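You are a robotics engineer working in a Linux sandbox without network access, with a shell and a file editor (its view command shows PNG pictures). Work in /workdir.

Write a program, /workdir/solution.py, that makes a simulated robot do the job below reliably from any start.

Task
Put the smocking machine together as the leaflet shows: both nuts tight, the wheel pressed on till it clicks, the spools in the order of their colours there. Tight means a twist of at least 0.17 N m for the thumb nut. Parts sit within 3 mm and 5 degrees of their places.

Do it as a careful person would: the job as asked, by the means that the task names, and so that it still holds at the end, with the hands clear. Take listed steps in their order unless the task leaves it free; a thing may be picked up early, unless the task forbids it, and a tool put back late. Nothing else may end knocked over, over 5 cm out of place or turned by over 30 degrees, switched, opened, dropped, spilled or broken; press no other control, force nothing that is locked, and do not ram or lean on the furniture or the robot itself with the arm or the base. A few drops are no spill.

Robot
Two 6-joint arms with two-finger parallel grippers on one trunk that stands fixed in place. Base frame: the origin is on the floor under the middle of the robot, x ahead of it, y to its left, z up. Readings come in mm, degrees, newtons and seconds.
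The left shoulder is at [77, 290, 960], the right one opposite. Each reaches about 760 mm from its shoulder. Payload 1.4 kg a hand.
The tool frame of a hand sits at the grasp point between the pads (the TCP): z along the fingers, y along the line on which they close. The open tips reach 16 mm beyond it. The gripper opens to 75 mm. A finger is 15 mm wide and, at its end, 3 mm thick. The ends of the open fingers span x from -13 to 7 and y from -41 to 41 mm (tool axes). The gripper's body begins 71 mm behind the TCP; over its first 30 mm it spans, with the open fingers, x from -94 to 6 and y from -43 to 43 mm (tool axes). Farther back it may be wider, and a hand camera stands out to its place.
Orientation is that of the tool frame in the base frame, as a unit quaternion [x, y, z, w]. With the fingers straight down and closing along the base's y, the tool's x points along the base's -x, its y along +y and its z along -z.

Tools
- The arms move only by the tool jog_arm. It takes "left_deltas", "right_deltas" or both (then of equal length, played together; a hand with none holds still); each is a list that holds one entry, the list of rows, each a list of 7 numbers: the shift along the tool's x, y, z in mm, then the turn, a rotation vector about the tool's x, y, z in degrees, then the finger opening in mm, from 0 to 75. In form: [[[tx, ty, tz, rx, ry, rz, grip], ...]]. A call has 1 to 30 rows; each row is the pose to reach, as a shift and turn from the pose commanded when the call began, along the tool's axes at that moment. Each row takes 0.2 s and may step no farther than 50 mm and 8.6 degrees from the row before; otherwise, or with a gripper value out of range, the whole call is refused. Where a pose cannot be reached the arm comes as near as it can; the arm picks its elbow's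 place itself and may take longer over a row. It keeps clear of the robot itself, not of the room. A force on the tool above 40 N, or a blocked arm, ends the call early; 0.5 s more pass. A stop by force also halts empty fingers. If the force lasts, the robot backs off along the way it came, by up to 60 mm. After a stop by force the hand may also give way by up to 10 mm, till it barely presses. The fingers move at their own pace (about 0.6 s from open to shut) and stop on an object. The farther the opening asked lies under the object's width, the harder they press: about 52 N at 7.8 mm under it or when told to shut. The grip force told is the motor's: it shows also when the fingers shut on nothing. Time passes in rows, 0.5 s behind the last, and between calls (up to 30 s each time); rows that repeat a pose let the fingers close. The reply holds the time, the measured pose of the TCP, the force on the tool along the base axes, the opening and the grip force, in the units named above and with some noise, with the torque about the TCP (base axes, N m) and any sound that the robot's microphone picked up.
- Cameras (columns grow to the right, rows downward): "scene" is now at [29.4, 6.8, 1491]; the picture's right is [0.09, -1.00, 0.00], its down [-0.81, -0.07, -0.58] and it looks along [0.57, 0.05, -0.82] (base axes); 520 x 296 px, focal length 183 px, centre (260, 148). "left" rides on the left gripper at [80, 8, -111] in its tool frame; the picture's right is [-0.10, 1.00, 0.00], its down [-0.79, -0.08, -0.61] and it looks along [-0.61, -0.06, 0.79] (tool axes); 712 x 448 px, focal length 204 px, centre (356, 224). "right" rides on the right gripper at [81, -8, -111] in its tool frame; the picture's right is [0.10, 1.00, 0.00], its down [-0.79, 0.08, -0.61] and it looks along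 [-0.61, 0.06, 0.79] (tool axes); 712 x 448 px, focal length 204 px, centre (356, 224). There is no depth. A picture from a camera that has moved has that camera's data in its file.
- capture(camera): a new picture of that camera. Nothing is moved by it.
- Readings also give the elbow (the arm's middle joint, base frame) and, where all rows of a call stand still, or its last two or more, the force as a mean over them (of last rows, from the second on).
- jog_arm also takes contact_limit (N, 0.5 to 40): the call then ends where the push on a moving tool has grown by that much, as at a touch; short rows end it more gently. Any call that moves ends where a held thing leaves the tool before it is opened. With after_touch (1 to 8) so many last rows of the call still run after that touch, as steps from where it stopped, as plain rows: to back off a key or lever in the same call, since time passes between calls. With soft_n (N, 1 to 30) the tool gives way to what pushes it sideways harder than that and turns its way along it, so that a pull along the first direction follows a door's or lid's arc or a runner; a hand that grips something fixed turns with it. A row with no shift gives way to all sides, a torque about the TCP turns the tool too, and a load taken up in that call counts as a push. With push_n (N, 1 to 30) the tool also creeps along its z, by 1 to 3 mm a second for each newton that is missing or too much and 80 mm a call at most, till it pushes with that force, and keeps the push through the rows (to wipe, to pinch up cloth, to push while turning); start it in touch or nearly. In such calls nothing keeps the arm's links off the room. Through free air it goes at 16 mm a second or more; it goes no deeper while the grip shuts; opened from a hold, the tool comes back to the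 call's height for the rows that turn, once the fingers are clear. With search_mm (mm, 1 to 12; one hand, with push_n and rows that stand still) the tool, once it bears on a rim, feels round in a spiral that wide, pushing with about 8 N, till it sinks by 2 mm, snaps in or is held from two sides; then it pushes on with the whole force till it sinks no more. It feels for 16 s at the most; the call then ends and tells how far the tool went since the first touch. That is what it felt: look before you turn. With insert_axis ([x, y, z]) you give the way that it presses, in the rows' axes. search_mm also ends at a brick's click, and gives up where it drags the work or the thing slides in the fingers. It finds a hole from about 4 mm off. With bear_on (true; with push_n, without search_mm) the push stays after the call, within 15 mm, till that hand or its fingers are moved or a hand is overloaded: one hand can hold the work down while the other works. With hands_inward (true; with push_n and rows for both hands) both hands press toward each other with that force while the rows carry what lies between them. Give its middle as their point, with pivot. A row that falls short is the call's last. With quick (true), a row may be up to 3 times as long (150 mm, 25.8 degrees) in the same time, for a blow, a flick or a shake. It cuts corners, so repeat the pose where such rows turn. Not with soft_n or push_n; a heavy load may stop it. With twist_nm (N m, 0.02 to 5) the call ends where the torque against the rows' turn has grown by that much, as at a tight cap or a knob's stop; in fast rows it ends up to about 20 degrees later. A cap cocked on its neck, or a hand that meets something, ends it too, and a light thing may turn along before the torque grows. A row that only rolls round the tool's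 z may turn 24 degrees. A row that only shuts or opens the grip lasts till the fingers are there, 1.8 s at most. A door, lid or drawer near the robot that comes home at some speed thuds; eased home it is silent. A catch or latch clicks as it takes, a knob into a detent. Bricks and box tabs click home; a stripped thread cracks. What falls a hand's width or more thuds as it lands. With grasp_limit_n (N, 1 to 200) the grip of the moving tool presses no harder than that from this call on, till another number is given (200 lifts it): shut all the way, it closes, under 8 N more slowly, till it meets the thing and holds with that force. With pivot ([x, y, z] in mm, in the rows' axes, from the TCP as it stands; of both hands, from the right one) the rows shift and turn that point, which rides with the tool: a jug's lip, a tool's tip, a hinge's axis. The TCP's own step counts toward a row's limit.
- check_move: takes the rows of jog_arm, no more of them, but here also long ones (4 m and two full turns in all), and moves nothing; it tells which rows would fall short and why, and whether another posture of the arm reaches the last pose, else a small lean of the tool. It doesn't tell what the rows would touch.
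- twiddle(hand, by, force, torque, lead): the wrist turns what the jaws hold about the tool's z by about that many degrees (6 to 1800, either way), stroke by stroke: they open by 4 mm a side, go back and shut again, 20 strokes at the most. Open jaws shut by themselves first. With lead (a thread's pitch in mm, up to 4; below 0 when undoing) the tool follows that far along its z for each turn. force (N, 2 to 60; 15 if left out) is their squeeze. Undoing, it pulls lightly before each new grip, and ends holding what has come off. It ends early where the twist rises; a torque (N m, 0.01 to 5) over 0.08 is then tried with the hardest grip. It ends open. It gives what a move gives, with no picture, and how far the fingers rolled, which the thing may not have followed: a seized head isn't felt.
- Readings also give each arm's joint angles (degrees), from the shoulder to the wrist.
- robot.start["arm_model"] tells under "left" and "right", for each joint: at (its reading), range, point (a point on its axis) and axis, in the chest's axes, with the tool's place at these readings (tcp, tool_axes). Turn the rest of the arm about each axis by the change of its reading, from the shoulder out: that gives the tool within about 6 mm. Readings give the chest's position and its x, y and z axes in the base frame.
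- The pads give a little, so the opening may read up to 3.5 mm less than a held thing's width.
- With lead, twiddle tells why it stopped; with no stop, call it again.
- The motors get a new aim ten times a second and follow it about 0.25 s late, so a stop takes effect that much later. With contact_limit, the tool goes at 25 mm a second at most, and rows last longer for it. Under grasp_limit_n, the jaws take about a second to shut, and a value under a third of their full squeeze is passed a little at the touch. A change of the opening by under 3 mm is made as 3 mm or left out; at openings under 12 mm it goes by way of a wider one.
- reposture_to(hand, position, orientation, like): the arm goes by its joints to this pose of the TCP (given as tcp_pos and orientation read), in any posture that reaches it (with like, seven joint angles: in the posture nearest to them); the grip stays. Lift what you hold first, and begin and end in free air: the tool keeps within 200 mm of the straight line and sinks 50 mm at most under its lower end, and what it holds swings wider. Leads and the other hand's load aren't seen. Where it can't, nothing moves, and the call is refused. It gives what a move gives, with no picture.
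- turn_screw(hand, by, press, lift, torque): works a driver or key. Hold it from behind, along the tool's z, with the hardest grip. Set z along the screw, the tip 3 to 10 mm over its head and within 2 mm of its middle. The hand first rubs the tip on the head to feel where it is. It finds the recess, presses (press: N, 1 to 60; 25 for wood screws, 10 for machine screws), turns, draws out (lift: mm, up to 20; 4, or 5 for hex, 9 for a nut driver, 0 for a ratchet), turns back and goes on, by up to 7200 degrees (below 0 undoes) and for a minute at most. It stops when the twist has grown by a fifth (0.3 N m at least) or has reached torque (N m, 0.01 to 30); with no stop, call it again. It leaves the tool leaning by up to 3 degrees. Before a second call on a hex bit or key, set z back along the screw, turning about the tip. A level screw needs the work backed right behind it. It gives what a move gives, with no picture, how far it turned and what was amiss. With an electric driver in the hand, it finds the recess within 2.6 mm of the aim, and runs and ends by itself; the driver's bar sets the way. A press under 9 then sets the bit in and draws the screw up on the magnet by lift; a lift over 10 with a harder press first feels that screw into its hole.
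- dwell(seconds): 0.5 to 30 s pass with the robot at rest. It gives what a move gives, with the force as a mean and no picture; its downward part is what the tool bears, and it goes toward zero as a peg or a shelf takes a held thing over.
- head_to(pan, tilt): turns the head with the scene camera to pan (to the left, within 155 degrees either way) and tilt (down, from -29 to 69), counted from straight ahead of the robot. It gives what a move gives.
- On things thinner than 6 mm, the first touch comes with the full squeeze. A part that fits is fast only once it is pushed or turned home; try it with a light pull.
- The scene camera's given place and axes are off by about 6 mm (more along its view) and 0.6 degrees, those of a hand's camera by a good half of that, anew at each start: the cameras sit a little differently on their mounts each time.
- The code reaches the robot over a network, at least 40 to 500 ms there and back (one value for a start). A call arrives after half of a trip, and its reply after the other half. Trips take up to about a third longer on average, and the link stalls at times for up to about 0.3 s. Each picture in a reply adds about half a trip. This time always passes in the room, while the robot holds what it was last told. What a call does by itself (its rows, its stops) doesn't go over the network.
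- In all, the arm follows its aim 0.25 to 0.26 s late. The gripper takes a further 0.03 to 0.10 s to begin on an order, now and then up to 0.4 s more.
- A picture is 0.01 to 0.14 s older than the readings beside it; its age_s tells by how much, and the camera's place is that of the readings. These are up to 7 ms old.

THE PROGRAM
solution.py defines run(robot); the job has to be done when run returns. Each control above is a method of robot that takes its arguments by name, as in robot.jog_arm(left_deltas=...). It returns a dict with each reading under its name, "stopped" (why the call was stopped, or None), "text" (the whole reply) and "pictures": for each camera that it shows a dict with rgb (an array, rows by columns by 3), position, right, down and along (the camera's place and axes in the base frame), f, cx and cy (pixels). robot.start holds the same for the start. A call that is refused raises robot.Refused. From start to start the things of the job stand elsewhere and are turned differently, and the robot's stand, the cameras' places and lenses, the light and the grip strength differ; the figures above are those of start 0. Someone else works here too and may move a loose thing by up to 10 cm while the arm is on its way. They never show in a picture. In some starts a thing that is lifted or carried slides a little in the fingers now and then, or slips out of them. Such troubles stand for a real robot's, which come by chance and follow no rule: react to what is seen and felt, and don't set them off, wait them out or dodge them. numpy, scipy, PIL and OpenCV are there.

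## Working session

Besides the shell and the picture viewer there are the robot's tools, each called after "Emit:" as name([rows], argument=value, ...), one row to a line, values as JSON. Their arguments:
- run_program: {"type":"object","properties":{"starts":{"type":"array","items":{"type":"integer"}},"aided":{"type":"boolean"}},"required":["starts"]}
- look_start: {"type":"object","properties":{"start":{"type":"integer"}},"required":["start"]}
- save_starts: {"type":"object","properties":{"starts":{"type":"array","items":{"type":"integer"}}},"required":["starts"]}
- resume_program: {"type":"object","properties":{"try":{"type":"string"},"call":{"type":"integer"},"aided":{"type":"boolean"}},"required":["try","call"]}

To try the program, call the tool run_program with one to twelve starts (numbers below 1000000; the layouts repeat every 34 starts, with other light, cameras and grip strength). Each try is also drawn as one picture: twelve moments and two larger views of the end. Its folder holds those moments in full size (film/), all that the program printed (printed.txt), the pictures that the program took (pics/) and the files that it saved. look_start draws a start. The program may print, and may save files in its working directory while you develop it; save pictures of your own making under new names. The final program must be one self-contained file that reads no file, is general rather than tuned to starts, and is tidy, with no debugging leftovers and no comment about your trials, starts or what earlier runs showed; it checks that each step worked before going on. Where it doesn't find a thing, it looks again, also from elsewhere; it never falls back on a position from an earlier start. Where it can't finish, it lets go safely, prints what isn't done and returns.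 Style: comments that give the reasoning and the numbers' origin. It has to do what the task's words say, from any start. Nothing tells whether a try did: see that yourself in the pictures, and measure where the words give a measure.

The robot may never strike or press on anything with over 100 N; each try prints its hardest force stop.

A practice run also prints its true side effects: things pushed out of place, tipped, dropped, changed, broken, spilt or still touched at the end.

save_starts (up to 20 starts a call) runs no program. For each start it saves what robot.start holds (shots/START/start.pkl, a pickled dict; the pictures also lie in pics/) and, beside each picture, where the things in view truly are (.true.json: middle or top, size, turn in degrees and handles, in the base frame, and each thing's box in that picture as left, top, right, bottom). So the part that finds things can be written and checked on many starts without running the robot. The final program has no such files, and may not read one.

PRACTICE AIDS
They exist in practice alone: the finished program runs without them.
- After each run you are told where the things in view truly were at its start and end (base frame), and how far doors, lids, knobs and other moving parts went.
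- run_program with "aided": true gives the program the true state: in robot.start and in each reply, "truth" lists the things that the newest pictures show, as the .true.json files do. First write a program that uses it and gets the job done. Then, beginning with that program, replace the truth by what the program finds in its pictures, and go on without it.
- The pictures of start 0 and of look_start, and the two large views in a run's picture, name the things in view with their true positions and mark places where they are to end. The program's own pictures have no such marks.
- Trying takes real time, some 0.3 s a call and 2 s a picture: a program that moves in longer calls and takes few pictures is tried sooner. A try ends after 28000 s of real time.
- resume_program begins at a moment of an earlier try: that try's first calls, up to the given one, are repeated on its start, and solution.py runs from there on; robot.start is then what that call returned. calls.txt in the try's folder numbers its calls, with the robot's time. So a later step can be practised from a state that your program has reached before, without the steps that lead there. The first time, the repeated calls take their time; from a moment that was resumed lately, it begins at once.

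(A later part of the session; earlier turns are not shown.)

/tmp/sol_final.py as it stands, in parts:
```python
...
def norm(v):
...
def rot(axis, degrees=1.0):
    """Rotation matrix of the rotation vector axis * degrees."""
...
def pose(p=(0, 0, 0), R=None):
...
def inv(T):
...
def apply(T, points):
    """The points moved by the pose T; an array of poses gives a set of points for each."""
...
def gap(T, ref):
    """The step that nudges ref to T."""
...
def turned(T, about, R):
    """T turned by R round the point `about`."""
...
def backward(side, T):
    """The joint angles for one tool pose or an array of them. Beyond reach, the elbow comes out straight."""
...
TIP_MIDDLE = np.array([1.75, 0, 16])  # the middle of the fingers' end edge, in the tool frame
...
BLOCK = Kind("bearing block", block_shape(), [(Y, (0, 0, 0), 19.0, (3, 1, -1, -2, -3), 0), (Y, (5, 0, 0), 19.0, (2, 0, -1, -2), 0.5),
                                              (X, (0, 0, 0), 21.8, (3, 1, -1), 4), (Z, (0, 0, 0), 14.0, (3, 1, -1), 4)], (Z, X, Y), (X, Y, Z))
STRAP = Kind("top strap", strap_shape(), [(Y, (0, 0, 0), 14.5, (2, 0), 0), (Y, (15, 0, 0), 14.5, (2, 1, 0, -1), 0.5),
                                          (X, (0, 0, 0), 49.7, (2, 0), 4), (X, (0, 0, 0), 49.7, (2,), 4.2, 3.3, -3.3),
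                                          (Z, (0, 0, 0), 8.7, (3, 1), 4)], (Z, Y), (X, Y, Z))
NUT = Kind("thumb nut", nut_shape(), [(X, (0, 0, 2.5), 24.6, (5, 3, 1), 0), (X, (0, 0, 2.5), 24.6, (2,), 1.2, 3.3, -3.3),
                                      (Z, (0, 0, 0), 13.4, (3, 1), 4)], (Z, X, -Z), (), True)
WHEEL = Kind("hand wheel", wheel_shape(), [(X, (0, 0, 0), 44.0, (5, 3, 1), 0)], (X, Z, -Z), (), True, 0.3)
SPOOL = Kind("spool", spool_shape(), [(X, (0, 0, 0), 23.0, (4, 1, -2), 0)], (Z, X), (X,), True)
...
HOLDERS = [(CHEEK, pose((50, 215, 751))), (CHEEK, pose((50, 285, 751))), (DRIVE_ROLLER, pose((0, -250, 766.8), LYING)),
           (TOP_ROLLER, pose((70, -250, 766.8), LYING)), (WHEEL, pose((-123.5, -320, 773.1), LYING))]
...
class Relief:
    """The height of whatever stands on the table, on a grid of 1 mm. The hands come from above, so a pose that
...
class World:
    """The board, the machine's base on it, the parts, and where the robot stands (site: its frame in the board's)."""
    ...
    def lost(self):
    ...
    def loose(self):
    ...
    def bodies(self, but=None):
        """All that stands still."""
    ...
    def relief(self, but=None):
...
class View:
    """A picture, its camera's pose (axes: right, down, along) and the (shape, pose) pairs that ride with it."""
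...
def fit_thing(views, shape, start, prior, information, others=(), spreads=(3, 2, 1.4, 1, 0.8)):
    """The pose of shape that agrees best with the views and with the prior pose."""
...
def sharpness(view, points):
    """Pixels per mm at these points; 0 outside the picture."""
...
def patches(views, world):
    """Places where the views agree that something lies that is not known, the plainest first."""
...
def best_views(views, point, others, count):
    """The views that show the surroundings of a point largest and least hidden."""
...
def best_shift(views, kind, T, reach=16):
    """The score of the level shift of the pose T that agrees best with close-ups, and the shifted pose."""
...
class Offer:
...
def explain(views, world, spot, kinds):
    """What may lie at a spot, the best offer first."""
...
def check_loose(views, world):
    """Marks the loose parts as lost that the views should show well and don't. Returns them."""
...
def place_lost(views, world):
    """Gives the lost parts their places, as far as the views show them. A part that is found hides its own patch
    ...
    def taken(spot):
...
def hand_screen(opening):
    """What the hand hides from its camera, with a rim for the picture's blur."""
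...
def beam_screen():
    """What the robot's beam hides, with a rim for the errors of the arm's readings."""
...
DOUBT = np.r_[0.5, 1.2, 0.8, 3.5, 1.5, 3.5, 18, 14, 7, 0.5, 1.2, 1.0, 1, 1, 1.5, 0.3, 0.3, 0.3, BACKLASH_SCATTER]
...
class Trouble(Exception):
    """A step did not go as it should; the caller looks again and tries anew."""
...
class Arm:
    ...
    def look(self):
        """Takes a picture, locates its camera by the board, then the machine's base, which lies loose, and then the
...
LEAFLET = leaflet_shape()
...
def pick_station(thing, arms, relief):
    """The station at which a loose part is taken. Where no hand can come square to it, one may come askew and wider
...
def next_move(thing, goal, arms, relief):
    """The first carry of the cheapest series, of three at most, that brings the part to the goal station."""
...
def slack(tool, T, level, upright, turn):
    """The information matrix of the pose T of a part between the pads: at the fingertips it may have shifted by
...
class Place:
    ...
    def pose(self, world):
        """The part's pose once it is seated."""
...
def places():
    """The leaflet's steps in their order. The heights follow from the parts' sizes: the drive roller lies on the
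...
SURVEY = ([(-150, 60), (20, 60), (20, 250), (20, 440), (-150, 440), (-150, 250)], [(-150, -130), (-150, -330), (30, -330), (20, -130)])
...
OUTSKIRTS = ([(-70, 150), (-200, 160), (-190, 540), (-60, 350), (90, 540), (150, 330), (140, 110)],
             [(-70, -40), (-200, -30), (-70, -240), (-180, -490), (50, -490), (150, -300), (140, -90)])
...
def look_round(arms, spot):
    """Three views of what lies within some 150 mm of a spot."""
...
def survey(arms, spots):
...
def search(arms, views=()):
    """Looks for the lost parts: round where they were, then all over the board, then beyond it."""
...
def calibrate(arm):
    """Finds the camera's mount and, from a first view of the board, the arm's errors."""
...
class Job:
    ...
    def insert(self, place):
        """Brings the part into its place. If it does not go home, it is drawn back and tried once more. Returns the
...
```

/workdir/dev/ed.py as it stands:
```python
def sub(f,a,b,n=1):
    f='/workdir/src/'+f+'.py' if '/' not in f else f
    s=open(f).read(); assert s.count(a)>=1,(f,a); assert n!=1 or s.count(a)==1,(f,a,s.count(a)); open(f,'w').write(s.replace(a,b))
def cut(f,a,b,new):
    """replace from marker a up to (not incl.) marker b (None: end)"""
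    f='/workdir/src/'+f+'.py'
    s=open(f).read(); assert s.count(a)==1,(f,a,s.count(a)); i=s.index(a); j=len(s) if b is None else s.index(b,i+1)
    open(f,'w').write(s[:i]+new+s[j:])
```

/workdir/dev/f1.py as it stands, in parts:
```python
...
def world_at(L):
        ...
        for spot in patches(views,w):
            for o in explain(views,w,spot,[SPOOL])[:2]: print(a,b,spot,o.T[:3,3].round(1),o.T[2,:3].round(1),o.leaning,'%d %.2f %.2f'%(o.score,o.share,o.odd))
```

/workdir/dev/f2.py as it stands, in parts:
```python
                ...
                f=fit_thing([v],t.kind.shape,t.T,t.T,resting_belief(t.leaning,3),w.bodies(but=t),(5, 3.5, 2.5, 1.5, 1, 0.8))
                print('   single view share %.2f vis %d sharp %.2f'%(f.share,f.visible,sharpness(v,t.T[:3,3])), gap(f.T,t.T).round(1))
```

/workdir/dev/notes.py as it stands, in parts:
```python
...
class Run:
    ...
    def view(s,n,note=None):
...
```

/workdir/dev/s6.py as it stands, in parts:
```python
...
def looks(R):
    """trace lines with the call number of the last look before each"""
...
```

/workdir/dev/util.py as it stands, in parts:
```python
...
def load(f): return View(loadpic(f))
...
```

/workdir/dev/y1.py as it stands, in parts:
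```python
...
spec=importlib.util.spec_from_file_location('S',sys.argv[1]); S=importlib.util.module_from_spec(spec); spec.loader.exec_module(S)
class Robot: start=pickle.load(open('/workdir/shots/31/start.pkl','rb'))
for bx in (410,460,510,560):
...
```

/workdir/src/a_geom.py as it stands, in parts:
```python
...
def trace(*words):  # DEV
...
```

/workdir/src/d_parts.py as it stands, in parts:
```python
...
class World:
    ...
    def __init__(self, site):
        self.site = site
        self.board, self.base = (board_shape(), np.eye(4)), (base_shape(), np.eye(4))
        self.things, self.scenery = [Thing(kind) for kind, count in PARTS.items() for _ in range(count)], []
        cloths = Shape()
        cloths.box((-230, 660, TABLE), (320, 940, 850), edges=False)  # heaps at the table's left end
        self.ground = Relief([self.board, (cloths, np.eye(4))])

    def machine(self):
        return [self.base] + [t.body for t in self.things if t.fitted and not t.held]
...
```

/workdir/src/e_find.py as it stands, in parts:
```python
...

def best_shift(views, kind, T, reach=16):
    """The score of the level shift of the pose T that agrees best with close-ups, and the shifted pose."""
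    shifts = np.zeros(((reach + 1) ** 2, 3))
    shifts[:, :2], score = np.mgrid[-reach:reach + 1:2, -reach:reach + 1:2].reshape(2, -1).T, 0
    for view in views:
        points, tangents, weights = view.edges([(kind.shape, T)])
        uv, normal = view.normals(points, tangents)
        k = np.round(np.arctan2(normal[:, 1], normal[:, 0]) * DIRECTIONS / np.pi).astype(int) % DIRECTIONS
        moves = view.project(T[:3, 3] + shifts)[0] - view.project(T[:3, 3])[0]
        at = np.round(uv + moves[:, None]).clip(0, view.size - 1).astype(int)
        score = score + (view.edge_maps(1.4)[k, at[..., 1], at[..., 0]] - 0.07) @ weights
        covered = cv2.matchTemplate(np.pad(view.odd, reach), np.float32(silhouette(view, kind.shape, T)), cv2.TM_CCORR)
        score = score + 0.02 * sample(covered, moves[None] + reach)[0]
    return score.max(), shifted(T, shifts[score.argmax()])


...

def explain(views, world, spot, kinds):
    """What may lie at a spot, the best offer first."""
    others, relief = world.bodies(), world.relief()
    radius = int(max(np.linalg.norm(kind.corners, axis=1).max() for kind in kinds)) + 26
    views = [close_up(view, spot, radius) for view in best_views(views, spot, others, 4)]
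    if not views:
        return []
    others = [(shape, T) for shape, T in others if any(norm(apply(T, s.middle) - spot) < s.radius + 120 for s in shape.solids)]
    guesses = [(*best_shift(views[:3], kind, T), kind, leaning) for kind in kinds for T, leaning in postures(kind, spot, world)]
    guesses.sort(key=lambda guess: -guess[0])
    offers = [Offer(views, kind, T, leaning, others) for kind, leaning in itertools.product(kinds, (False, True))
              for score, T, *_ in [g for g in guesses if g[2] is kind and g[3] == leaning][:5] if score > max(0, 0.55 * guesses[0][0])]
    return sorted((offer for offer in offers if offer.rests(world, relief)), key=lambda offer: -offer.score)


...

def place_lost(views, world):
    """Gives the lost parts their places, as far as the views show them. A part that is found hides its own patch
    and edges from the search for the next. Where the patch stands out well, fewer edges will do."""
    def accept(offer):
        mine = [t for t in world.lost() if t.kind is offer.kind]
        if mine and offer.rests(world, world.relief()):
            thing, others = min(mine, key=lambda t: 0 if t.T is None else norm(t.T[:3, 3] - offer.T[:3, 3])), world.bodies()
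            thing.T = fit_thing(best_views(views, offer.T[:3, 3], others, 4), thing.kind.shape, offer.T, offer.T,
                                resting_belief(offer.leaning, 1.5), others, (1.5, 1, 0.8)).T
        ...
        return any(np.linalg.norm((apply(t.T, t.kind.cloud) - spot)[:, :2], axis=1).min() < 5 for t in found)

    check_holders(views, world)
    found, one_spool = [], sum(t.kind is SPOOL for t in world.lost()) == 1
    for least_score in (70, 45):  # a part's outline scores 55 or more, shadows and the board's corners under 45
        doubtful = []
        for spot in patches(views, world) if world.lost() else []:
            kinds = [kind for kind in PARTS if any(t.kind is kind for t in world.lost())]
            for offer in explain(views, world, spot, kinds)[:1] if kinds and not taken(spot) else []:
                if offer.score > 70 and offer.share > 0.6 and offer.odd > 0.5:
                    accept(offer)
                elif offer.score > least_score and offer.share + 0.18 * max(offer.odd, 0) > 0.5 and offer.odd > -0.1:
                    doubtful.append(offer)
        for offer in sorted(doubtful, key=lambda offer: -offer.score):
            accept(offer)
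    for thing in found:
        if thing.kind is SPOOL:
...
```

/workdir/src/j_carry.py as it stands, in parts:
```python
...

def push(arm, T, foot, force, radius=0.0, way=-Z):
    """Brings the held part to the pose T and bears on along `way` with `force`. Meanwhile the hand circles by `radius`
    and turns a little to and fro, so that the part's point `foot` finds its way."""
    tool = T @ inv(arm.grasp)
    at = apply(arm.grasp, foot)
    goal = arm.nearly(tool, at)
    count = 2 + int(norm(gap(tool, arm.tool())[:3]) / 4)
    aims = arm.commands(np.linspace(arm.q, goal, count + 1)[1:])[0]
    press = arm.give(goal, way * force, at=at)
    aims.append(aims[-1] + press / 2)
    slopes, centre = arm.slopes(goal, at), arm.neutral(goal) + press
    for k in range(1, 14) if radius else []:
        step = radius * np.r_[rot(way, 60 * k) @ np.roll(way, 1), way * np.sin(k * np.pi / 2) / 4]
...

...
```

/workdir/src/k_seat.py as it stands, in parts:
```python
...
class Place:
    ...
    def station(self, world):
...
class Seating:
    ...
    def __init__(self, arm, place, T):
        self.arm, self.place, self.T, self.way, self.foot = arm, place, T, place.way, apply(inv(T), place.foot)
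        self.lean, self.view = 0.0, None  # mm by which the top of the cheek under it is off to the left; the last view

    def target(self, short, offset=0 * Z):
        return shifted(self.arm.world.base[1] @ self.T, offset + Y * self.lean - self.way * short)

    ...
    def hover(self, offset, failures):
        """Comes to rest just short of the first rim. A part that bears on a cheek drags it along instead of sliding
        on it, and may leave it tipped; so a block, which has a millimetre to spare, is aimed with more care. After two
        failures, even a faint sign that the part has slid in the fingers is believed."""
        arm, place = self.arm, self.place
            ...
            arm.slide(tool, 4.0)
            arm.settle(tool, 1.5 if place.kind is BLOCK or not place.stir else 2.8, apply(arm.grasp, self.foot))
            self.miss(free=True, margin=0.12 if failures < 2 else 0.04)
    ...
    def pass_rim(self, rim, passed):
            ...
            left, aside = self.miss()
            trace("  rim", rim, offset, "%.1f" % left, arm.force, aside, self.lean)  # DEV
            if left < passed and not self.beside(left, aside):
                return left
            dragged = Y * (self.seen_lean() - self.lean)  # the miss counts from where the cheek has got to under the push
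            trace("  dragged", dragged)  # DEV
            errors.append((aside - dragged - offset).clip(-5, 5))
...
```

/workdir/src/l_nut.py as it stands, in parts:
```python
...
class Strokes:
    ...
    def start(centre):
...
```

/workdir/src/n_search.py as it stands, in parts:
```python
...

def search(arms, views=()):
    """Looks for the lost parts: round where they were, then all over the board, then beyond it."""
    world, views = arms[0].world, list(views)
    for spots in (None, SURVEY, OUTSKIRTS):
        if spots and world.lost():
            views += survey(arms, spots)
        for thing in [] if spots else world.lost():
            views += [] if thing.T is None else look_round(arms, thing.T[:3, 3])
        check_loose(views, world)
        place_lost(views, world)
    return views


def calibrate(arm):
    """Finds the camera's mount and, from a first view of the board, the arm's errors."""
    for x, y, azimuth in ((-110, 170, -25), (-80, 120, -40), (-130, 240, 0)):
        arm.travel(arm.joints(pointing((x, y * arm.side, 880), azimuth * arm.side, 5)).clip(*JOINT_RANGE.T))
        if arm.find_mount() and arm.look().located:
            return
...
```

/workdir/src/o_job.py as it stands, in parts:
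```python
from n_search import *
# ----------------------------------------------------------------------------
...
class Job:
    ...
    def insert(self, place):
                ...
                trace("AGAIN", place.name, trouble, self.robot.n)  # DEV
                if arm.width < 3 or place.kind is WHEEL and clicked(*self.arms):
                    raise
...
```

```bash
cd /workdir; export OMP_NUM_THREADS=1; cat dev/notes.py | cut -c1-240; sed -n 41,54p src/g_arm.py; sed -n 92,97p src/g_arm.py; sed -n 131,150p src/g_arm.py; cat > dev/y2.py <<'E'
from f1 import *
import glob
np.set_printoptions(precision=1,suppress=True,linewidth=200)
def turns(view,kind,tool,prior,others):
    tips=apply(tool,TIP_MIDDLE); out=[]
    for turn in (0,-8,8,-16,16,-24,24):
        st=turned(prior,tips,rot(tool[:3,1],turn))
        out.append(fit_thing([view],kind.shape,st,st,slack(tool,st,0.8,1.5,4),others))
    return out
if __name__=='__main__':
  rows=[]
  for d in sorted(sum((glob.glob('/workdir/runs/%s_start*'%b) for b in sys.argv[1:]),[])):
    try: R=Run(d.split('/')[-1]); looks=pickle.load(open(R.d+'/looks.pkl','rb')); log,notes=pickle.load(open(R.d+'/log.pkl','rb'))
    except Exception as e: continue
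    rep={n:q for n,_,_,q in log}
    for N in notes:
        if N['kind']!='top strap': continue
        L=next(l for l in looks if l['n']==N['n']); w=world_at(L); v=R.view(L['n'],L)
        tool=v.T@inv(N['mount']); prior=tool@N['gripped']; others=w.bodies()
        if prior[2,3]<815: continue
        fit=fit_thing([v],STRAP.shape,prior,prior,slack(tool,prior,0.3,0.4,0.4),others,(1.5,1,0.8))
        alt=max(turns(v,STRAP,tool,prior,others),key=lambda f:f.share)
        tr=[x for x in rep[N['n']].get('truth') or [] if x['name']=='top strap']
        t=min(tr,key=lambda x:norm(np.array(x['centre'])-N['B']-prior[:3,3])) if tr else None
        tl=lambda T:np.degrees(np.arccos(abs(T[2,2])))
        rows.append((d.split('/')[-1],N['n'],N['free'],fit.share,fit.found,alt.share,alt.found,norm(gap(alt.T,prior)[3:]),tl(prior),tl(alt.T),min(t['tilt'],180-t['tilt']) if t else -1,prior[2,3]))
  pickle.dump(rows,open('/tmp/y2_%s.pkl'%sys.argv[1],'wb'))
E
cd dev; (timeout 550 python y2.py 036 038 & timeout 550 python y2.py 035 034; wait); python - <<'E'
import pickle,glob
rows=sum((pickle.load(open(f,'rb')) for f in sorted(glob.glob('/tmp/y2_*.pkl'))),[])
print(len(rows))
for r in rows:
    if (r[7]>4 and r[5]>r[3]+0.04) or abs(r[10]-r[8])>4 and r[10]>=0: print('%s %d %d fit %.2f %3d alt %.2f %3d turn %4.1f | prior tilt %4.1f alt %4.1f true %d z%.0f'%r)
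E
```

```text
import sys,pickle,glob,re,os,json
sys.path.insert(0,'/workdir/src'); sys.path.insert(0,'/workdir/dev')
os.chdir('/tmp')
from o_job import *
from pic import pics
from PIL import Image
NAMES={'cheek':'slotted cheek','spool':'gathering spool'}
class Run:
    def __init__(s,run):
        s.d=glob.glob('/workdir/runs/'+run)[0]; s.log,s.notes=pickle.load(open(s.d+'/log.pkl','rb')); s.by={n:(nm,k,r) for n,nm,k,r in s.log}
        calls,files=pics(run); s.files=dict(zip(calls[::-1],files[::-1]))
    def view(s,n,note=None):
        nm,k,r=s.by[n]; p=dict(r['pictures'][k['camera']]); p['rgb']=np.array(Image.open(s.files[n]).convert('RGB')); v=View(p)
        if note: v.T=note['T']; v.riders=[(hand_screen(note['width']),inv(note['mount']))]
        return v
    def truth(s,note,name=None):
        name=name or note['kind']; L=[t for t in s.by[note['n']][2].get('truth') or [] if t['name']==NAMES.get(name,name)]
        p=(note['T']@inv(note['mount'])@note['gripped'])[:3,3]
        return min((np.array(t['centre'])-note['B'] for t in L),key=lambda c:norm(c-p)) if L else None
    def __init__(self, robot, name):
        self.robot, self.name, self.side = robot, name, 1 if name == "left" else -1
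        self.site, self.world = np.eye(4), None
        self.error, self.covariance = np.zeros(24), np.diag(DOUBT ** 2)
        self.read(robot.start)
        self.q, self.play = self.motors.copy(), np.zeros(6)  # the links' angles, and the backlash that is taken up
        self.aim, self.opening = self.q.copy(), FULL_OPENING  # what is commanded
        self.mount = inv(forward(self.side, self.q)) @ View(robot.start["pictures"][name]).told
        self.thing = self.gripped = self.grasp = None  # what is held; its pose in the tool frame, as gripped and as seen last
        self.hold, self.held_width = None, 0.0  # the number of that grasp, and the opening that it gave
        self.load = 0.0  # N of its weight that the arm bears
        self.heard = ""  # the sounds during its calls
        self.free_moves = 0

    def picture(self):
        view = View(self.robot.capture(camera=self.name)["pictures"][self.name])
        stand = inv(self.tool() @ self.mount) @ self.frames(self.error)[0]
        view.riders = [(hand_screen(self.width), inv(self.mount)), (beam_screen(), stand)]
        return view

    def find_mount(self):
        """The camera may sit several millimetres off its given place, most along its view. The fingers' outlines at
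        three openings tell where it is. False if they are not clear."""
        sights = []
        for opening in (FULL_OPENING, 50.0, 25.0):
            self.set_fingers(opening)
            view = self.picture()
            view.riders = []
            sights.append((view, [(finger_outlines(self.width), np.eye(4))]))
        information = belief((2.5, 2.5, 6), 0.35, self.mount)
        starts = [self.mount @ pose(shift) for shift in itertools.product((-3, 3), (0,), (-9, 0, 9))]
        fit = max((fit_camera(sights, T, self.mount, information, spreads=(6, 4, 2.5, 1.5, 1, 0.8)) for T in starts), key=lambda f: f.found)
        trace("mount", self.name, "%.2f" % fit.share, gap(fit.T, self.mount))  # DEV
        self.set_fingers(FULL_OPENING)
        if fit.share > 0.6:
            self.mount = fit.T
        return fit.share > 0.6

    # Moving

458
035_start281 300 0 fit 0.66  85 alt 0.83 108 turn  5.4 | prior tilt  0.7 alt  6.1 true 6 z839
035_start281 302 1 fit 0.69  88 alt 0.87 113 turn  5.4 | prior tilt  0.4 alt  5.0 true 5 z843
035_start300 343 1 fit 0.71  77 alt 0.80  48 turn 10.7 | prior tilt  0.4 alt 11.0 true 1 z852
035_start300 345 1 fit 0.71  75 alt 0.87  61 turn 10.9 | prior tilt  0.4 alt 10.8 true 1 z854
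035_start300 350 1 fit 0.85  60 alt 0.85  45 turn  1.2 | prior tilt  0.3 alt  1.4 true 10 z846
035_start300 352 0 fit 0.90  80 alt 0.90  81 turn  0.0 | prior tilt  0.9 alt  0.9 true 9 z832
035_start300 354 0 fit 0.88  62 alt 0.88  50 turn  1.1 | prior tilt  0.6 alt  1.6 true 10 z834
035_start300 356 0 fit 0.86  61 alt 0.88  74 turn  0.1 | prior tilt  0.1 alt  0.0 true 10 z830
035_start300 358 0 fit 0.92  93 alt 0.92  93 turn  0.0 | prior tilt  0.2 alt  0.2 true 9 z835
035_start300 360 0 fit 0.87  62 alt 0.84  48 turn  0.9 | prior tilt  0.2 alt  1.0 true 9 z830
035_start300 362 0 fit 0.88  63 alt 0.87  53 turn  0.9 | prior tilt  0.5 alt  0.8 true 9 z830
035_start300 364 0 fit 0.88  62 alt 0.85  40 turn  0.1 | prior tilt  0.7 alt  0.6 true 8 z830
035_start300 367 0 fit 0.90  60 alt 0.91  61 turn  0.7 | prior tilt  0.3 alt  0.4 true 7 z828
035_start301 246 1 fit 0.82  98 alt 0.87  91 turn 21.4 | prior tilt  0.4 alt 21.7 true 1 z851
036_start307 269 0 fit 0.53  77 alt 0.72 112 turn  5.7 | prior tilt  0.9 alt  4.8 true 5 z833
036_start307 271 0 fit 0.50  76 alt 0.74 116 turn  5.9 | prior tilt  0.3 alt  6.0 true 5 z836
036_start307 273 0 fit 0.52  74 alt 0.72 108 turn  5.7 | prior tilt  0.4 alt  5.2 true 5 z828
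036_start307 275 0 fit 0.56  80 alt 0.76 112 turn  6.0 | prior tilt  0.6 alt  5.4 true 5 z825
036_start314 312 0 fit 0.62  93 alt 0.81 127 turn  5.2 | prior tilt  0.4 alt  5.1 true 5 z832
036_start314 314 0 fit 0.59  92 alt 0.81 129 turn  5.2 | prior tilt  0.3 alt  5.1 true 5 z833
036_start314 316 0 fit 0.64  90 alt 0.79 114 turn  5.3 | prior tilt  0.1 alt  5.3 true 5 z824
036_start314 318 0 fit 0.60  84 alt 0.79 110 turn  4.8 | prior tilt  0.2 alt  4.6 true 5 z824
036_start328 559 0 fit 0.65  91 alt 0.85 127 turn  7.1 | prior tilt  0.6 alt  7.6 true 8 z838
036_start328 561 0 fit 0.62  88 alt 0.85 125 turn  7.1 | prior tilt  0.4 alt  7.4 true 8 z838
036_start328 563 0 fit 0.46  64 alt 0.81 118 turn 14.6 | prior tilt  0.8 alt 14.5 true 15 z831
036_start328 565 0 fit 0.51  74 alt 0.81 119 turn 14.3 | prior tilt  0.5 alt 14.6 true 15 z837
036_start328 567 0 fit 0.47  68 alt 0.77 113 turn 15.4 | prior tilt  0.8 alt 16.1 true 16 z834
036_start328 569 0 fit 0.45  65 alt 0.76 111 turn 17.2 | prior tilt  0.2 alt 17.2 true 15 z836
036_start328 571 0 fit 0.50  68 alt 0.84 124 turn 13.6 | prior tilt  0.1 alt 13.6 true 15 z831
036_start328 573 0 fit 0.53  77 alt 0.86 127 turn 14.5 | prior tilt  0.2 alt 14.7 true 15 z835
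036_start328 575 0 fit 0.49  67 alt 0.83 123 turn 13.6 | prior tilt  0.1 alt 13.7 true 15 z831
036_start328 577 0 fit 0.48  68 alt 0.79 117 turn 16.2 | prior tilt  0.2 alt 16.4 true 15 z837
036_start328 579 0 fit 0.44  66 alt 0.75 109 turn 17.4 | prior tilt  0.2 alt 17.6 true 16 z834
036_start328 581 0 fit 0.47  68 alt 0.75 109 turn 16.9 | prior tilt  0.3 alt 16.7 true 16 z838
036_start328 583 0 fit 0.53  79 alt 0.83 124 turn 15.0 | prior tilt  0.3 alt 15.2 true 16 z833
036_start328 585 0 fit 0.47  69 alt 0.80 120 turn 14.6 | prior tilt  0.0 alt 14.5 true 16 z835
036_start328 587 0 fit 0.55  81 alt 0.78 113 turn 18.1 | prior tilt  0.5 alt 18.5 true 17 z833
036_start328 589 0 fit 0.52  77 alt 0.80 117 turn 15.2 | prior tilt  0.4 alt 14.9 true 16 z835
036_start328 591 0 fit 0.49  67 alt 0.81 121 turn 15.2 | prior tilt  0.3 alt 15.5 true 17 z831
036_start328 593 0 fit 0.47  68 alt 0.77 115 turn 16.4 | prior tilt  0.3 alt 16.4 true 16 z837
036_start328 595 0 fit 0.51  75 alt 0.80 119 turn 16.1 | prior tilt  0.4 alt 15.9 true 17 z833
036_start328 598 1 fit 0.54  80 alt 0.78 114 turn 15.9 | prior tilt  0.2 alt 15.7 true 17 z852
036_start328 600 1 fit 0.48  71 alt 0.75 110 turn 15.6 | prior tilt  0.2 alt 15.4 true 17 z846
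036_start328 602 0 fit 0.61  91 alt 0.85 125 turn  9.5 | prior tilt  0.6 alt  9.9 true 11 z837
036_start328 604 0 fit 0.58  86 alt 0.84 123 turn  9.7 | prior tilt  0.6 alt  9.8 true 11 z837
036_start328 606 0 fit 0.61  90 alt 0.84 122 turn 13.4 | prior tilt  0.2 alt 13.6 true 15 z835
036_start328 608 0 fit 0.58  87 alt 0.86 122 turn 13.0 | prior tilt  0.3 alt 12.9 true 14 z836
036_start328 610 0 fit 0.55  78 alt 0.88 128 turn 13.8 | prior tilt  0.5 alt 13.3 true 15 z833
036_start328 612 0 fit 0.56  83 alt 0.85 122 turn 13.9 | prior tilt  0.7 alt 13.2 true 15 z836
036_start328 614 0 fit 0.59  85 alt 0.87 124 turn 15.0 | prior tilt  0.8 alt 14.2 true 16 z833
036_start328 616 0 fit 0.56  85 alt 0.82 116 turn 15.2 | prior tilt  0.1 alt 15.2 true 16 z836
036_start328 618 0 fit 0.59  88 alt 0.86 123 turn 14.8 | prior tilt  0.2 alt 15.0 true 17 z835
036_start328 620 0 fit 0.58  86 alt 0.82 118 turn 15.0 | prior tilt  0.2 alt 15.1 true 17 z837
036_start328 622 0 fit 0.60  90 alt 0.87 124 turn 15.8 | prior tilt  0.7 alt 15.1 true 17 z834
036_start328 624 0 fit 0.60  89 alt 0.86 122 turn 15.6 | prior tilt  0.4 alt 15.3 true 17 z835
036_start328 626 0 fit 0.62  90 alt 0.85 121 turn 16.5 | prior tilt  0.9 alt 15.6 true 17 z832
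036_start328 628 0 fit 0.58  85 alt 0.82 115 turn 16.2 | prior tilt  0.3 alt 16.2 true 18 z837
036_start328 630 0 fit 0.60  87 alt 0.82 114 turn 16.0 | prior tilt  0.5 alt 16.5 true 18 z836
036_start328 632 0 fit 0.61  91 alt 0.84 119 turn 16.0 | prior tilt  0.2 alt 16.2 true 18 z837
036_start328 634 0 fit 0.60  84 alt 0.84 117 turn 15.8 | prior tilt  0.6 alt 15.4 true 17 z832
036_start328 636 0 fit 0.55  83 alt 0.85 119 turn 16.1 | prior tilt  0.2 alt 16.3 true 18 z837
036_start328 638 0 fit 0.57  85 alt 0.82 115 turn 16.1 | prior tilt  0.5 alt 16.5 true 18 z836
036_start328 679 0 fit 0.70  97 alt 0.85 124 turn  5.6 | prior tilt  0.3 alt  5.7 true 6 z836
036_start328 681 0 fit 0.69  97 alt 0.85 123 turn  5.6 | prior tilt  0.3 alt  5.7 true 6 z836
036_start328 683 0 fit 0.75  96 alt 0.92 127 turn  5.7 | prior tilt  0.3 alt  6.0 true 6 z828
036_start328 685 0 fit 0.73  95 alt 0.85 117 turn  5.7 | prior tilt  0.3 alt  6.0 true 6 z825
038_start346 315 0 fit 0.61  88 alt 0.85 125 turn  8.5 | prior tilt  0.4 alt  8.9 true 9 z839
038_start346 317 0 fit 0.61  87 alt 0.84 125 turn  8.5 | prior tilt  0.3 alt  8.6 true 9 z839
038_start346 319 0 fit 0.43  61 alt 0.75 108 turn 15.6 | prior tilt  0.5 alt 16.1 true 17 z835
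038_start346 321 0 fit 0.48  68 alt 0.78 112 turn 15.9 | prior tilt  0.0 alt 15.9 true 16 z836
038_start346 323 0 fit 0.46  61 alt 0.81 119 turn 15.7 | prior tilt  0.3 alt 15.8 true 17 z833
038_start346 325 0 fit 0.45  63 alt 0.77 112 turn 16.5 | prior tilt  0.4 alt 16.8 true 17 z835
038_start346 327 0 fit 0.44  59 alt 0.82 119 turn 15.1 | prior tilt  0.4 alt 14.7 true 17 z833
038_start346 329 0 fit 0.44  63 alt 0.79 115 turn 15.7 | prior tilt  0.2 alt 15.7 true 17 z834
038_start346 331 0 fit 0.46  63 alt 0.82 117 turn 16.2 | prior tilt  0.2 alt 16.3 true 17 z833
038_start346 333 0 fit 0.49  71 alt 0.78 111 turn 15.2 | prior tilt  0.5 alt 14.8 true 17 z834
038_start346 335 0 fit 0.46  62 alt 0.79 117 turn 16.5 | prior tilt  0.8 alt 15.7 true 17 z833
038_start346 337 0 fit 0.42  60 alt 0.77 114 turn 17.4 | prior tilt  0.2 alt 17.2 true 17 z835
038_start346 339 0 fit 0.45  64 alt 0.76 110 turn 17.4 | prior tilt  0.1 alt 17.3 true 17 z835
038_start346 341 0 fit 0.43  61 alt 0.81 117 turn 16.1 | prior tilt  0.2 alt 16.3 true 18 z837
038_start346 343 0 fit 0.44  63 alt 0.76 113 turn 17.0 | prior tilt  0.6 alt 17.0 true 17 z835
038_start346 345 0 fit 0.45  63 alt 0.76 112 turn 17.2 | prior tilt  0.4 alt 17.4 true 17 z835
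038_start346 347 0 fit 0.47  62 alt 0.81 118 turn 16.7 | prior tilt  0.2 alt 16.8 true 20 z832
038_start346 349 0 fit 0.50  71 alt 0.73 107 turn 17.1 | prior tilt  0.9 alt 16.3 true 19 z834
038_start346 351 0 fit 0.50  68 alt 0.82 121 turn 18.2 | prior tilt  1.1 alt 17.1 true 19 z832
038_start346 354 1 fit 0.55  80 alt 0.85 125 turn 17.8 | prior tilt  0.2 alt 17.7 true 20 z850
038_start346 356 1 fit 0.64  92 alt 0.85 121 turn  8.5 | prior tilt  0.3 alt  8.7 true 10 z845
038_start348 270 0 fit 0.55  77 alt 0.72 110 turn  8.4 | prior tilt  0.2 alt  8.2 true 8 z831
038_start348 272 0 fit 0.55  79 alt 0.76 113 turn  8.2 | prior tilt  0.3 alt  8.0 true 8 z834
038_start348 274 0 fit 0.55  73 alt 0.76 111 turn  8.2 | prior tilt  0.5 alt  7.9 true 8 z829
038_start348 276 0 fit 0.60  84 alt 0.80 116 turn  7.6 | prior tilt  0.6 alt  7.6 true 7 z829
038_start348 278 0 fit 0.60  80 alt 0.80 111 turn  6.8 | prior tilt  0.4 alt  6.8 true 6 z828
038_start348 281 0 fit 0.58  78 alt 0.75 101 turn  6.3 | prior tilt  0.3 alt  6.2 true 6 z824
```

```bash
cd /workdir; export OMP_NUM_THREADS=1; cat > dev/y3.py <<'E'
"""locate the hand pictures of a final-build run offline"""
from f1 import *
from z1 import pics as files_of
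from types import SimpleNamespace as NS
np.set_printoptions(precision=1,suppress=True,linewidth=200)
def picture(f):
    p=json.load(open(f[:-4]+'.json')); p={k:np.array(v) if isinstance(v,list) else v for k,v in p.items()}; p['rgb']=np.array(Image.open(f).convert('RGB')); return p
class Fake:
    def __init__(s): s.start=pickle.load(open('/workdir/shots/31/start.pkl','rb'))
    def capture(s,camera): return dict(pictures={camera:picture(s.f)})
    def looked(s,*a): pass
def locate(run,w,lo,hi,name='left'):
    rb=Fake(); arm=Arm(rb,name); arm.site,arm.world=w.site,w; out=[]
    for f in files_of('/workdir/runs/'+run):
        k=int(os.path.basename(f).split('_')[0])
        if name in os.path.basename(f) and lo<=k<=hi:
            rb.f=f; arm.q=backward(arm.side,View(picture(f)).told@inv(arm.mount)); arm.width=75.
            arm.covariance=arm.covariance+np.diag((0.15*DOUBT)**2)
            v=arm.look(); v.k=k
            if v.located: out.append(v)
            else: print('not located',k)
    return out
def world364():
    w=World(inv(pose((510,50,0)))); w.scenery=[(LEAFLET,pose((250,0,740)))]
    for p in places()[:7]:
        t=next(t for t in w.lost() if t.kind is p.kind); t.T,t.lost,t.fitted=p.pose(w),False,True
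    for kind,x,y,z in [(SPOOL,578,193,764),(SPOOL,430,430,764),(SPOOL,409,244,764),(SPOOL,530,437,764),(SPOOL,522,530,755),(NUT,377,-64,756),(NUT,324,-243,756)]:
        t=next(t for t in w.lost() if t.kind is kind); t.T,t.lost=pose((x-510,y-50,z)),False
    t=next(t for t in w.lost() if t.kind is WHEEL); t.T,t.lost=dict(HOLDERS)[WHEEL],False
    return w
if __name__=='__main__':
    w=world364(); views=locate('040_start364',w,412,560)
    pickle.dump([(v.k,v.T,v.riders[0][1],v.riders[1][1]) for v in views],open('/tmp/v364.pkl','wb'))
    spot=np.array([99,302,753.])
    cell=lambda m:m[int((99+228)/2)-8:int((99+228)/2)+8,int((302+590)/2)-14:int((302+590)/2)+14].max()
    print('all',patches(views,w),cell(patches.map))
    for v in views:
        s=sharpness(v,spot)
        if s>0.4:
            P=patches([v],w); print(v.k,'cam',v.T[:3,3],'sharp %.2f'%s,'map %.2f'%cell(patches.map),len(P))
    for o in explain(views,w,spot,[STRAP])[:3]: print(o.T[:3,3],o.T[:3,0],o.leaning,'%d %.2f %.2f'%(o.score,o.share,o.odd))
E
cd dev; timeout 500 python y3.py
```

```text
all [[ 222.   -42.   744. ]
 [ 226.   -16.   744. ]
 [ 216.   -96.   744. ]
 [ 230.  -132.   744. ]
 [   8.    70.   769. ]
 [  22.   404.   744. ]
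 [  98.   322.   753.1]
 [   8.   -60.   769. ]
 [ 102.   288.   753.1]] 0.5736997926128903
413 cam [-242.2  171.6  996.5] sharp 0.46 map 0.00 2
415 cam [-249.1  479.5  980.9] sharp 0.45 map 0.39 0
417 cam [-141.9  326.8  982.8] sharp 0.61 map 0.72 10
419 cam [-67.6 447.2 934.4] sharp 0.71 map 0.69 2
421 cam [-33.5 332.4 934.2] sharp 0.90 map 0.84 6
423 cam [-35.  158.8 934.2] sharp 0.76 map 0.39 3
440 cam [-120.1  190.5  932.6] sharp 0.67 map 0.20 7
442 cam [-147.7  148.5  964.1] sharp 0.57 map 0.23 3
447 cam [-119.5  132.2  965.3] sharp 0.58 map 0.21 5
449 cam [-167.3   92.3  964.4] sharp 0.51 map 0.13 3
457 cam [-223.7  103.3  981.6] sharp 0.46 map 0.08 2
459 cam [-89.6 122.3 966.3] sharp 0.61 map 0.26 9
461 cam [-103.6  250.1  964. ] sharp 0.69 map 0.31 5
464 cam [-100.6  407.1  964.7] sharp 0.66 map 0.73 7
466 cam [-222.6  396.9  981.5] sharp 0.50 map 0.40 3
468 cam [-191.6  263.   996.9] sharp 0.53 map 0.00 1
481 cam [-149.8  171.4  982.1] sharp 0.56 map 0.12 9
483 cam [-243.8  170.8  996.9] sharp 0.46 map 0.00 2
485 cam [-249.1  479.2  981.6] sharp 0.45 map 0.43 1
487 cam [-143.   328.7  982.9] sharp 0.61 map 0.72 8
489 cam [-67.8 446.6 931.3] sharp 0.72 map 0.72 2
491 cam [-34.5 328.8 932.7] sharp 0.90 map 0.85 4
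493 cam [-35.8 158.1 933. ] sharp 0.76 map 0.38 3
510 cam [-118.3  189.1  934.1] sharp 0.67 map 0.19 7
512 cam [-148.1  147.4  963.8] sharp 0.57 map 0.14 4
516 cam [-117.1  132.4  965.1] sharp 0.59 map 0.24 5
518 cam [-165.1   92.2  964.4] sharp 0.51 map 0.17 3
527 cam [-221.6  103.2  982.1] sharp 0.46 map 0.08 2
529 cam [-89.1 122.7 965.9] sharp 0.61 map 0.25 9
531 cam [-103.6  250.8  963.9] sharp 0.69 map 0.49 7
533 cam [-100.2  408.7  965.8] sharp 0.66 map 0.74 9
535 cam [-222.1  398.6  981.2] sharp 0.50 map 0.34 3
537 cam [-191.9  262.5  995.8] sharp 0.54 map 0.00 1
550 cam [-151.4  172.1  982. ] sharp 0.56 map 0.12 7
552 cam [-243.9  171.6  997.8] sharp 0.46 map 0.00 2
554 cam [-248.8  479.8  981.9] sharp 0.45 map 0.42 1
556 cam [-143.   328.5  983.6] sharp 0.61 map 0.71 8
558 cam [-66.3 447.2 932.4] sharp 0.72 map 0.71 2
560 cam [-33.6 330.2 931.1] sharp 0.91 map 0.84 5
[ 99.1 302.2 753.4] [ 0.  1. -0.] False 72 0.77 0.15
[101.2 302.5 760. ] [ 0.2  1.  -0.2] True 39 0.52 -0.01
[106.1 301.6 756.3] [ 0.1  1.  -0. ] False 28 0.47 -0.03
```

```bash
cd /workdir; export OMP_NUM_THREADS=1; grep -n "class Relief" -A42 src/*.py | cut -d- -f3- ; cat > dev/y4.py <<'E'
from y3 import *
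def load():
    out=[]
    for k,T,a,b in pickle.load(open('/tmp/v364.pkl','rb')):
        v=View(picture(glob.glob('/workdir/runs/040_start364/pics/%03d_*.png'%k)[0])); v.T,v.k=T,k; v.riders=[(hand_screen(75.),a),(beam_screen(),b)]; out.append(v)
    return out
if __name__=='__main__':
  V=load()
  for lo,hi in ((440,494),(510,561),(412,424)):
    w=world364(); views=[v for v in V if lo<=v.k<=hi]
    for spot in patches(views,w):
        if norm(spot-[99,302,753])<40:
            print(lo,spot,[v.k for v in best_views(views,spot,w.bodies(),4)])
            for o in explain(views,w,spot,[STRAP])[:3]: print('   ',o.T[:3,3],o.T[:3,0],o.leaning,'%d %.2f %.2f'%(o.score,o.share,o.odd))
    place_lost(views,w); print([(t.kind.name,t.T[:3,3]) for t in w.loose() if t.kind is STRAP])
E
cd dev; timeout 500 python y4.py
```

```text
src/d_parts.py:200:class Relief:
    """The height of whatever stands on the table, on a grid of 1 mm. The hands come from above, so a pose that
    clears this can also be reached straight down."""

    LOW, SIZE = np.array([-620.0, -850.0]), np.array([980, 1800])

    def __init__(self, bodies, under=None):
        self.heights = np.full(self.SIZE, TABLE, np.float32) if under is None else under.heights.copy()
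        self.widened = {}
        for shape, T in bodies:
            for solid in shape.solids:
                cells = self.cells(apply(T, solid.corners))
                (i0, j0), (i1, j1) = cells.min(0), cells.max(0) + 1
                x, y = np.ogrid[i0:i1, j0:j1]
                top, bottom = np.inf, -np.inf
                for *normal, offset in solid.planes @ inv(T):
                    level = -(normal[0] * (x + self.LOW[0]) + normal[1] * (y + self.LOW[1]) + offset)
                    if normal[2] > -1e-5:
                        top = np.minimum(top, level / max(normal[2], 1e-5))
                    else:
                        bottom = np.maximum(bottom, level / normal[2])
                patch = self.heights[i0:i1, j0:j1]
                patch[:] = np.where(top >= bottom, np.maximum(patch, top), patch)

    def cells(self, points):
        return np.round(points[..., :2] - self.LOW).astype(int).clip(0, self.SIZE - 1)

    def height(self, points, margin):
        """The height of the highest thing within `margin` mm of each point."""
        if margin not in self.widened:
            disc = cv2.getStructuringElement(cv2.MORPH_ELLIPSE, (2 * margin + 1,) * 2)
            self.widened[margin] = cv2.dilate(self.heights, disc)
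        cells = self.cells(points)
        return self.widened[margin][cells[..., 0], cells[..., 1]]

    def clearance(self, points, margin):
        return (points[..., 2] - self.height(points, margin)).min(-1)


class World:
    """The board, the machine's base on it, the parts, and where the robot stands (site: its frame in the board's)."""

    def __init__(self, site):
440 [100.  322.  753.1] [491, 489, 464, 440]
    [104.8 302.  756.4] [ 0.  1. -0.] False 8 0.41 -0.16
    [ 97.3 304.  764.8] [ 0.4  0.8 -0.5] True 2 0.37 -0.14
[]
510 [102.  320.  753.1] [560, 558, 533, 510]
    [ 99.8 302.5 761.6] [ 0.2  1.  -0.2] True 12 0.44 -0.15
    [106.7 301.3 756.9] [ 0.1  1.  -0.1] True 11 0.42 -0.18
    [104.8 302.  756.4] [ 0.  1. -0.] False 9 0.41 -0.17
[]
412 [ 92.  324.  753.1] [421, 419, 417, 415]
    [105.4 301.7 756.3] [ 0.  1. -0.] False 22 0.47 -0.05
    [104.6 301.6 756.2] [ 0.1  1.  -0.1] True 18 0.48 -0.05
    [105.5 313.1 756.2] [ 0.3  0.9 -0. ] True -4 0.32 -0.10
412 [102.  284.  753.1] [421, 423, 419, 415]
    [112.8 299.7 756.5] [ 0.1  1.  -0.1] True 8 0.45 -0.45
    [108.9 301.  756.1] [ 0.  1. -0.] True -4 0.37 -0.30
[]
```

```bash
cd /workdir; export OMP_NUM_THREADS=1; python - <<'E'
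import sys; sys.path.insert(0,'dev')
from ed import sub,cut
# wider search
sub('e_find','def best_shift(views, kind, T, reach=16):','def best_shift(views, kind, T, reach):')
sub('e_find','''def explain(views, world, spot, kinds):
    """What may lie at a spot, the best offer first."""''','''def explain(views, world, spot, kinds, reach):
    """What may lie within `reach` mm of a spot, the best offer first."""''')
sub('e_find','for kind in kinds)) + 26','for kind in kinds)) + reach + 10')
sub('e_find','best_shift(views[:3], kind, T)','best_shift(views[:3], kind, T, reach)')
sub('e_find','def place_lost(views, world):','def place_lost(views, world, reach=16):')
sub('e_find','explain(views, world, spot, kinds)[:1]','explain(views, world, spot, kinds, reach)[:1]')
cut('n_search','def search(','def calibrate(','''def search(arms, views=()):
    """Looks for the lost parts: round where they were, then all over the board, then beyond it. From some sides bare
    metal looks just like the mat, so after each search in vain the views are taken from other places."""
    world, views = arms[0].world, list(views)
    offset = 40 * min(world.vain_searches, 1) * rot(Z, 137 * world.vain_searches)[:2, 0]  # 137 degrees never repeat
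    for spots in (None, SURVEY, OUTSKIRTS):
        if spots and world.lost():
            views += survey(arms, [mine + offset for mine in spots])
        for thing in [] if spots else world.lost():
            views += [] if thing.T is None else look_round(arms, thing.T[:3, 3])
        check_loose(views, world)
        place_lost(views, world)
    place_lost(views, world, reach=26)  # of a strap, only one end may stand out, 25 mm from its middle
    world.vain_searches += bool(world.lost())
    return views


''')
sub('d_parts','''        self.ground = Relief([self.board, (cloths, np.eye(4))])
''','''        self.ground = Relief([self.board, (cloths, np.eye(4))])
        self.vain_searches = 0
''')
# pivoted strap
sub('j_carry','''def push(arm, T,''','''def pivoted(arm, view):
    """Whether the view shows that a push on one end has turned the held part between the pads by over 11 degrees; if
    so, that is noted. A strap still finds its way at 8 degrees, the tilt that the stud's play in its hole allows."""
    shape, tool, others = arm.thing.kind.shape, view.T @ inv(arm.mount), arm.world.bodies()
    prior = tool @ arm.gripped
    fit = fit_thing([view], shape, prior, prior, slack(tool, prior, 0.3, 0.4, 0.4), others, (1.5, 1, 0.8))
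    starts = [turned(prior, apply(tool, TIP_MIDDLE), rot(tool[:3, 1], turn)) for turn in range(-24, 25, 8)]
    best = max((fit_thing([view], shape, T, T, slack(tool, T, 0.8, 1.5, 4), others) for T in starts), key=lambda f: f.share)
    trace("  pivot %.2f %d %.2f %d %.1f" % (fit.share, fit.found, best.share, best.found, norm(gap(best.T, prior)[3:])))  # DEV
    if best.share < max(fit.share + 0.12, 0.55) or best.found < fit.found + 15 or norm(gap(best.T, prior)[3:]) < 11:
        return False
    arm.gripped = arm.grasp = inv(tool) @ best.T
    return True


def push(arm, T,''')
sub('k_seat','''the last view

    def target''','''the last view
        self.spoilt = False  # whether the part has to be taken anew

    def target''')
sub('k_seat','''            trace("  rim", rim, offset, "%.1f" % left, arm.force, aside, self.lean)  # DEV
''','''            trace("  rim", rim, offset, "%.1f" % left, arm.force, aside, self.lean)  # DEV
            self.spoilt = place.kind is STRAP and pivoted(arm, self.view)
            if self.spoilt:  # pushed on, it would wedge between the stud and the dowel and tip the cheek over
                raise Trouble("the strap has turned in the fingers")
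''')
sub('k_seat','''so a block, which has a millimetre to spare, is aimed with more care. After two
        failures,''','''so blocks and straps, which have a millimetre to spare, are aimed with more care.
        After two failures,''')
sub('k_seat','1.5 if place.kind is BLOCK or not place.stir else 2.8','1.5 if place.kind in (BLOCK, STRAP) or not place.stir else 2.8')
sub('o_job','if arm.width < 3 or place.kind is WHEEL','if arm.width < 3 or seating.spoilt or place.kind is WHEEL')
E
grep -n "def hover" -A5 src/k_seat.py; grep -n "explain(\|best_shift(" src/*.py
cat > dev/y5.py <<'E'
from y4 import *
import time
V=load()
for lo,hi in ((440,494),(510,561),(412,424)):
    w=world364(); views=[v for v in V if lo<=v.k<=hi]; t0=time.time()
    place_lost(views,w,26); print([(t.kind.name,t.T[:3,3]) for t in w.loose() if t.kind is STRAP],'%.0fs'%(time.time()-t0))
w=world364(); t=next(t for t in w.lost() if t.kind is STRAP); t.T,t.lost=pose((99.1,302.2,753.45),rot(Z,87)),False
arms=[Arm(Fake(),h) for h in('left','right')]
for a in arms: a.site,a.world=w.site,w
st=pick_station(t,arms,w.relief(but=t)); print('pick',st.costs.min(),st.room,st.leeway)
m=next_move(t,places()[7].station(w),arms,w.relief(but=t)); print(m.arm.name,m.cost,m.left[:3,3],(m.taken@m.approach)[:3,:3].round(2))
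E
cd dev; timeout 500 python y5.py; grep "found" /tmp/trace.txt | tail -3
```

```text
110:    def hover(self, offset, failures):
111-        """Comes to rest just short of the first rim. A part that bears on a cheek drags it along instead of sliding
112-        on it, and may leave it tipped; so blocks and straps, which have a millimetre to spare, are aimed with more care.
113-        After two failures, even a faint sign that the part has slid in the fingers is believed."""
114-        arm, place = self.arm, self.place
115-        for _ in range(2):
src/e_find.py:126:def best_shift(views, kind, T, reach):
src/e_find.py:168:def explain(views, world, spot, kinds, reach):
src/e_find.py:176:    guesses = [(*best_shift(views[:3], kind, T, reach), kind, leaning) for kind in kinds for T, leaning in postures(kind, spot, world)]
src/e_find.py:255:            for offer in explain(views, world, spot, kinds, reach)[:1] if kinds and not taken(spot) else []:
[] 37s
[] 35s
[] 24s
pick 4.786549451795543 8.0 1.5
left 8.358437237485381 [ 25.   85.  824.3] [[-0.9  0.1  0.4]
 [ 0.1  1.  -0. ]
 [-0.4  0.  -0.9]]
found spool [ 77.09 164.   763.91] [0. 0. 1.] False 102 0.74 0.61
found spool [-129.83  249.62  764.34] [-0.   -0.02  1.  ] False 120 0.74 0.57
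found spool [-70.49 501.44 751.71] [ 1. -0. -0.] False 59 0.46 0.80
```

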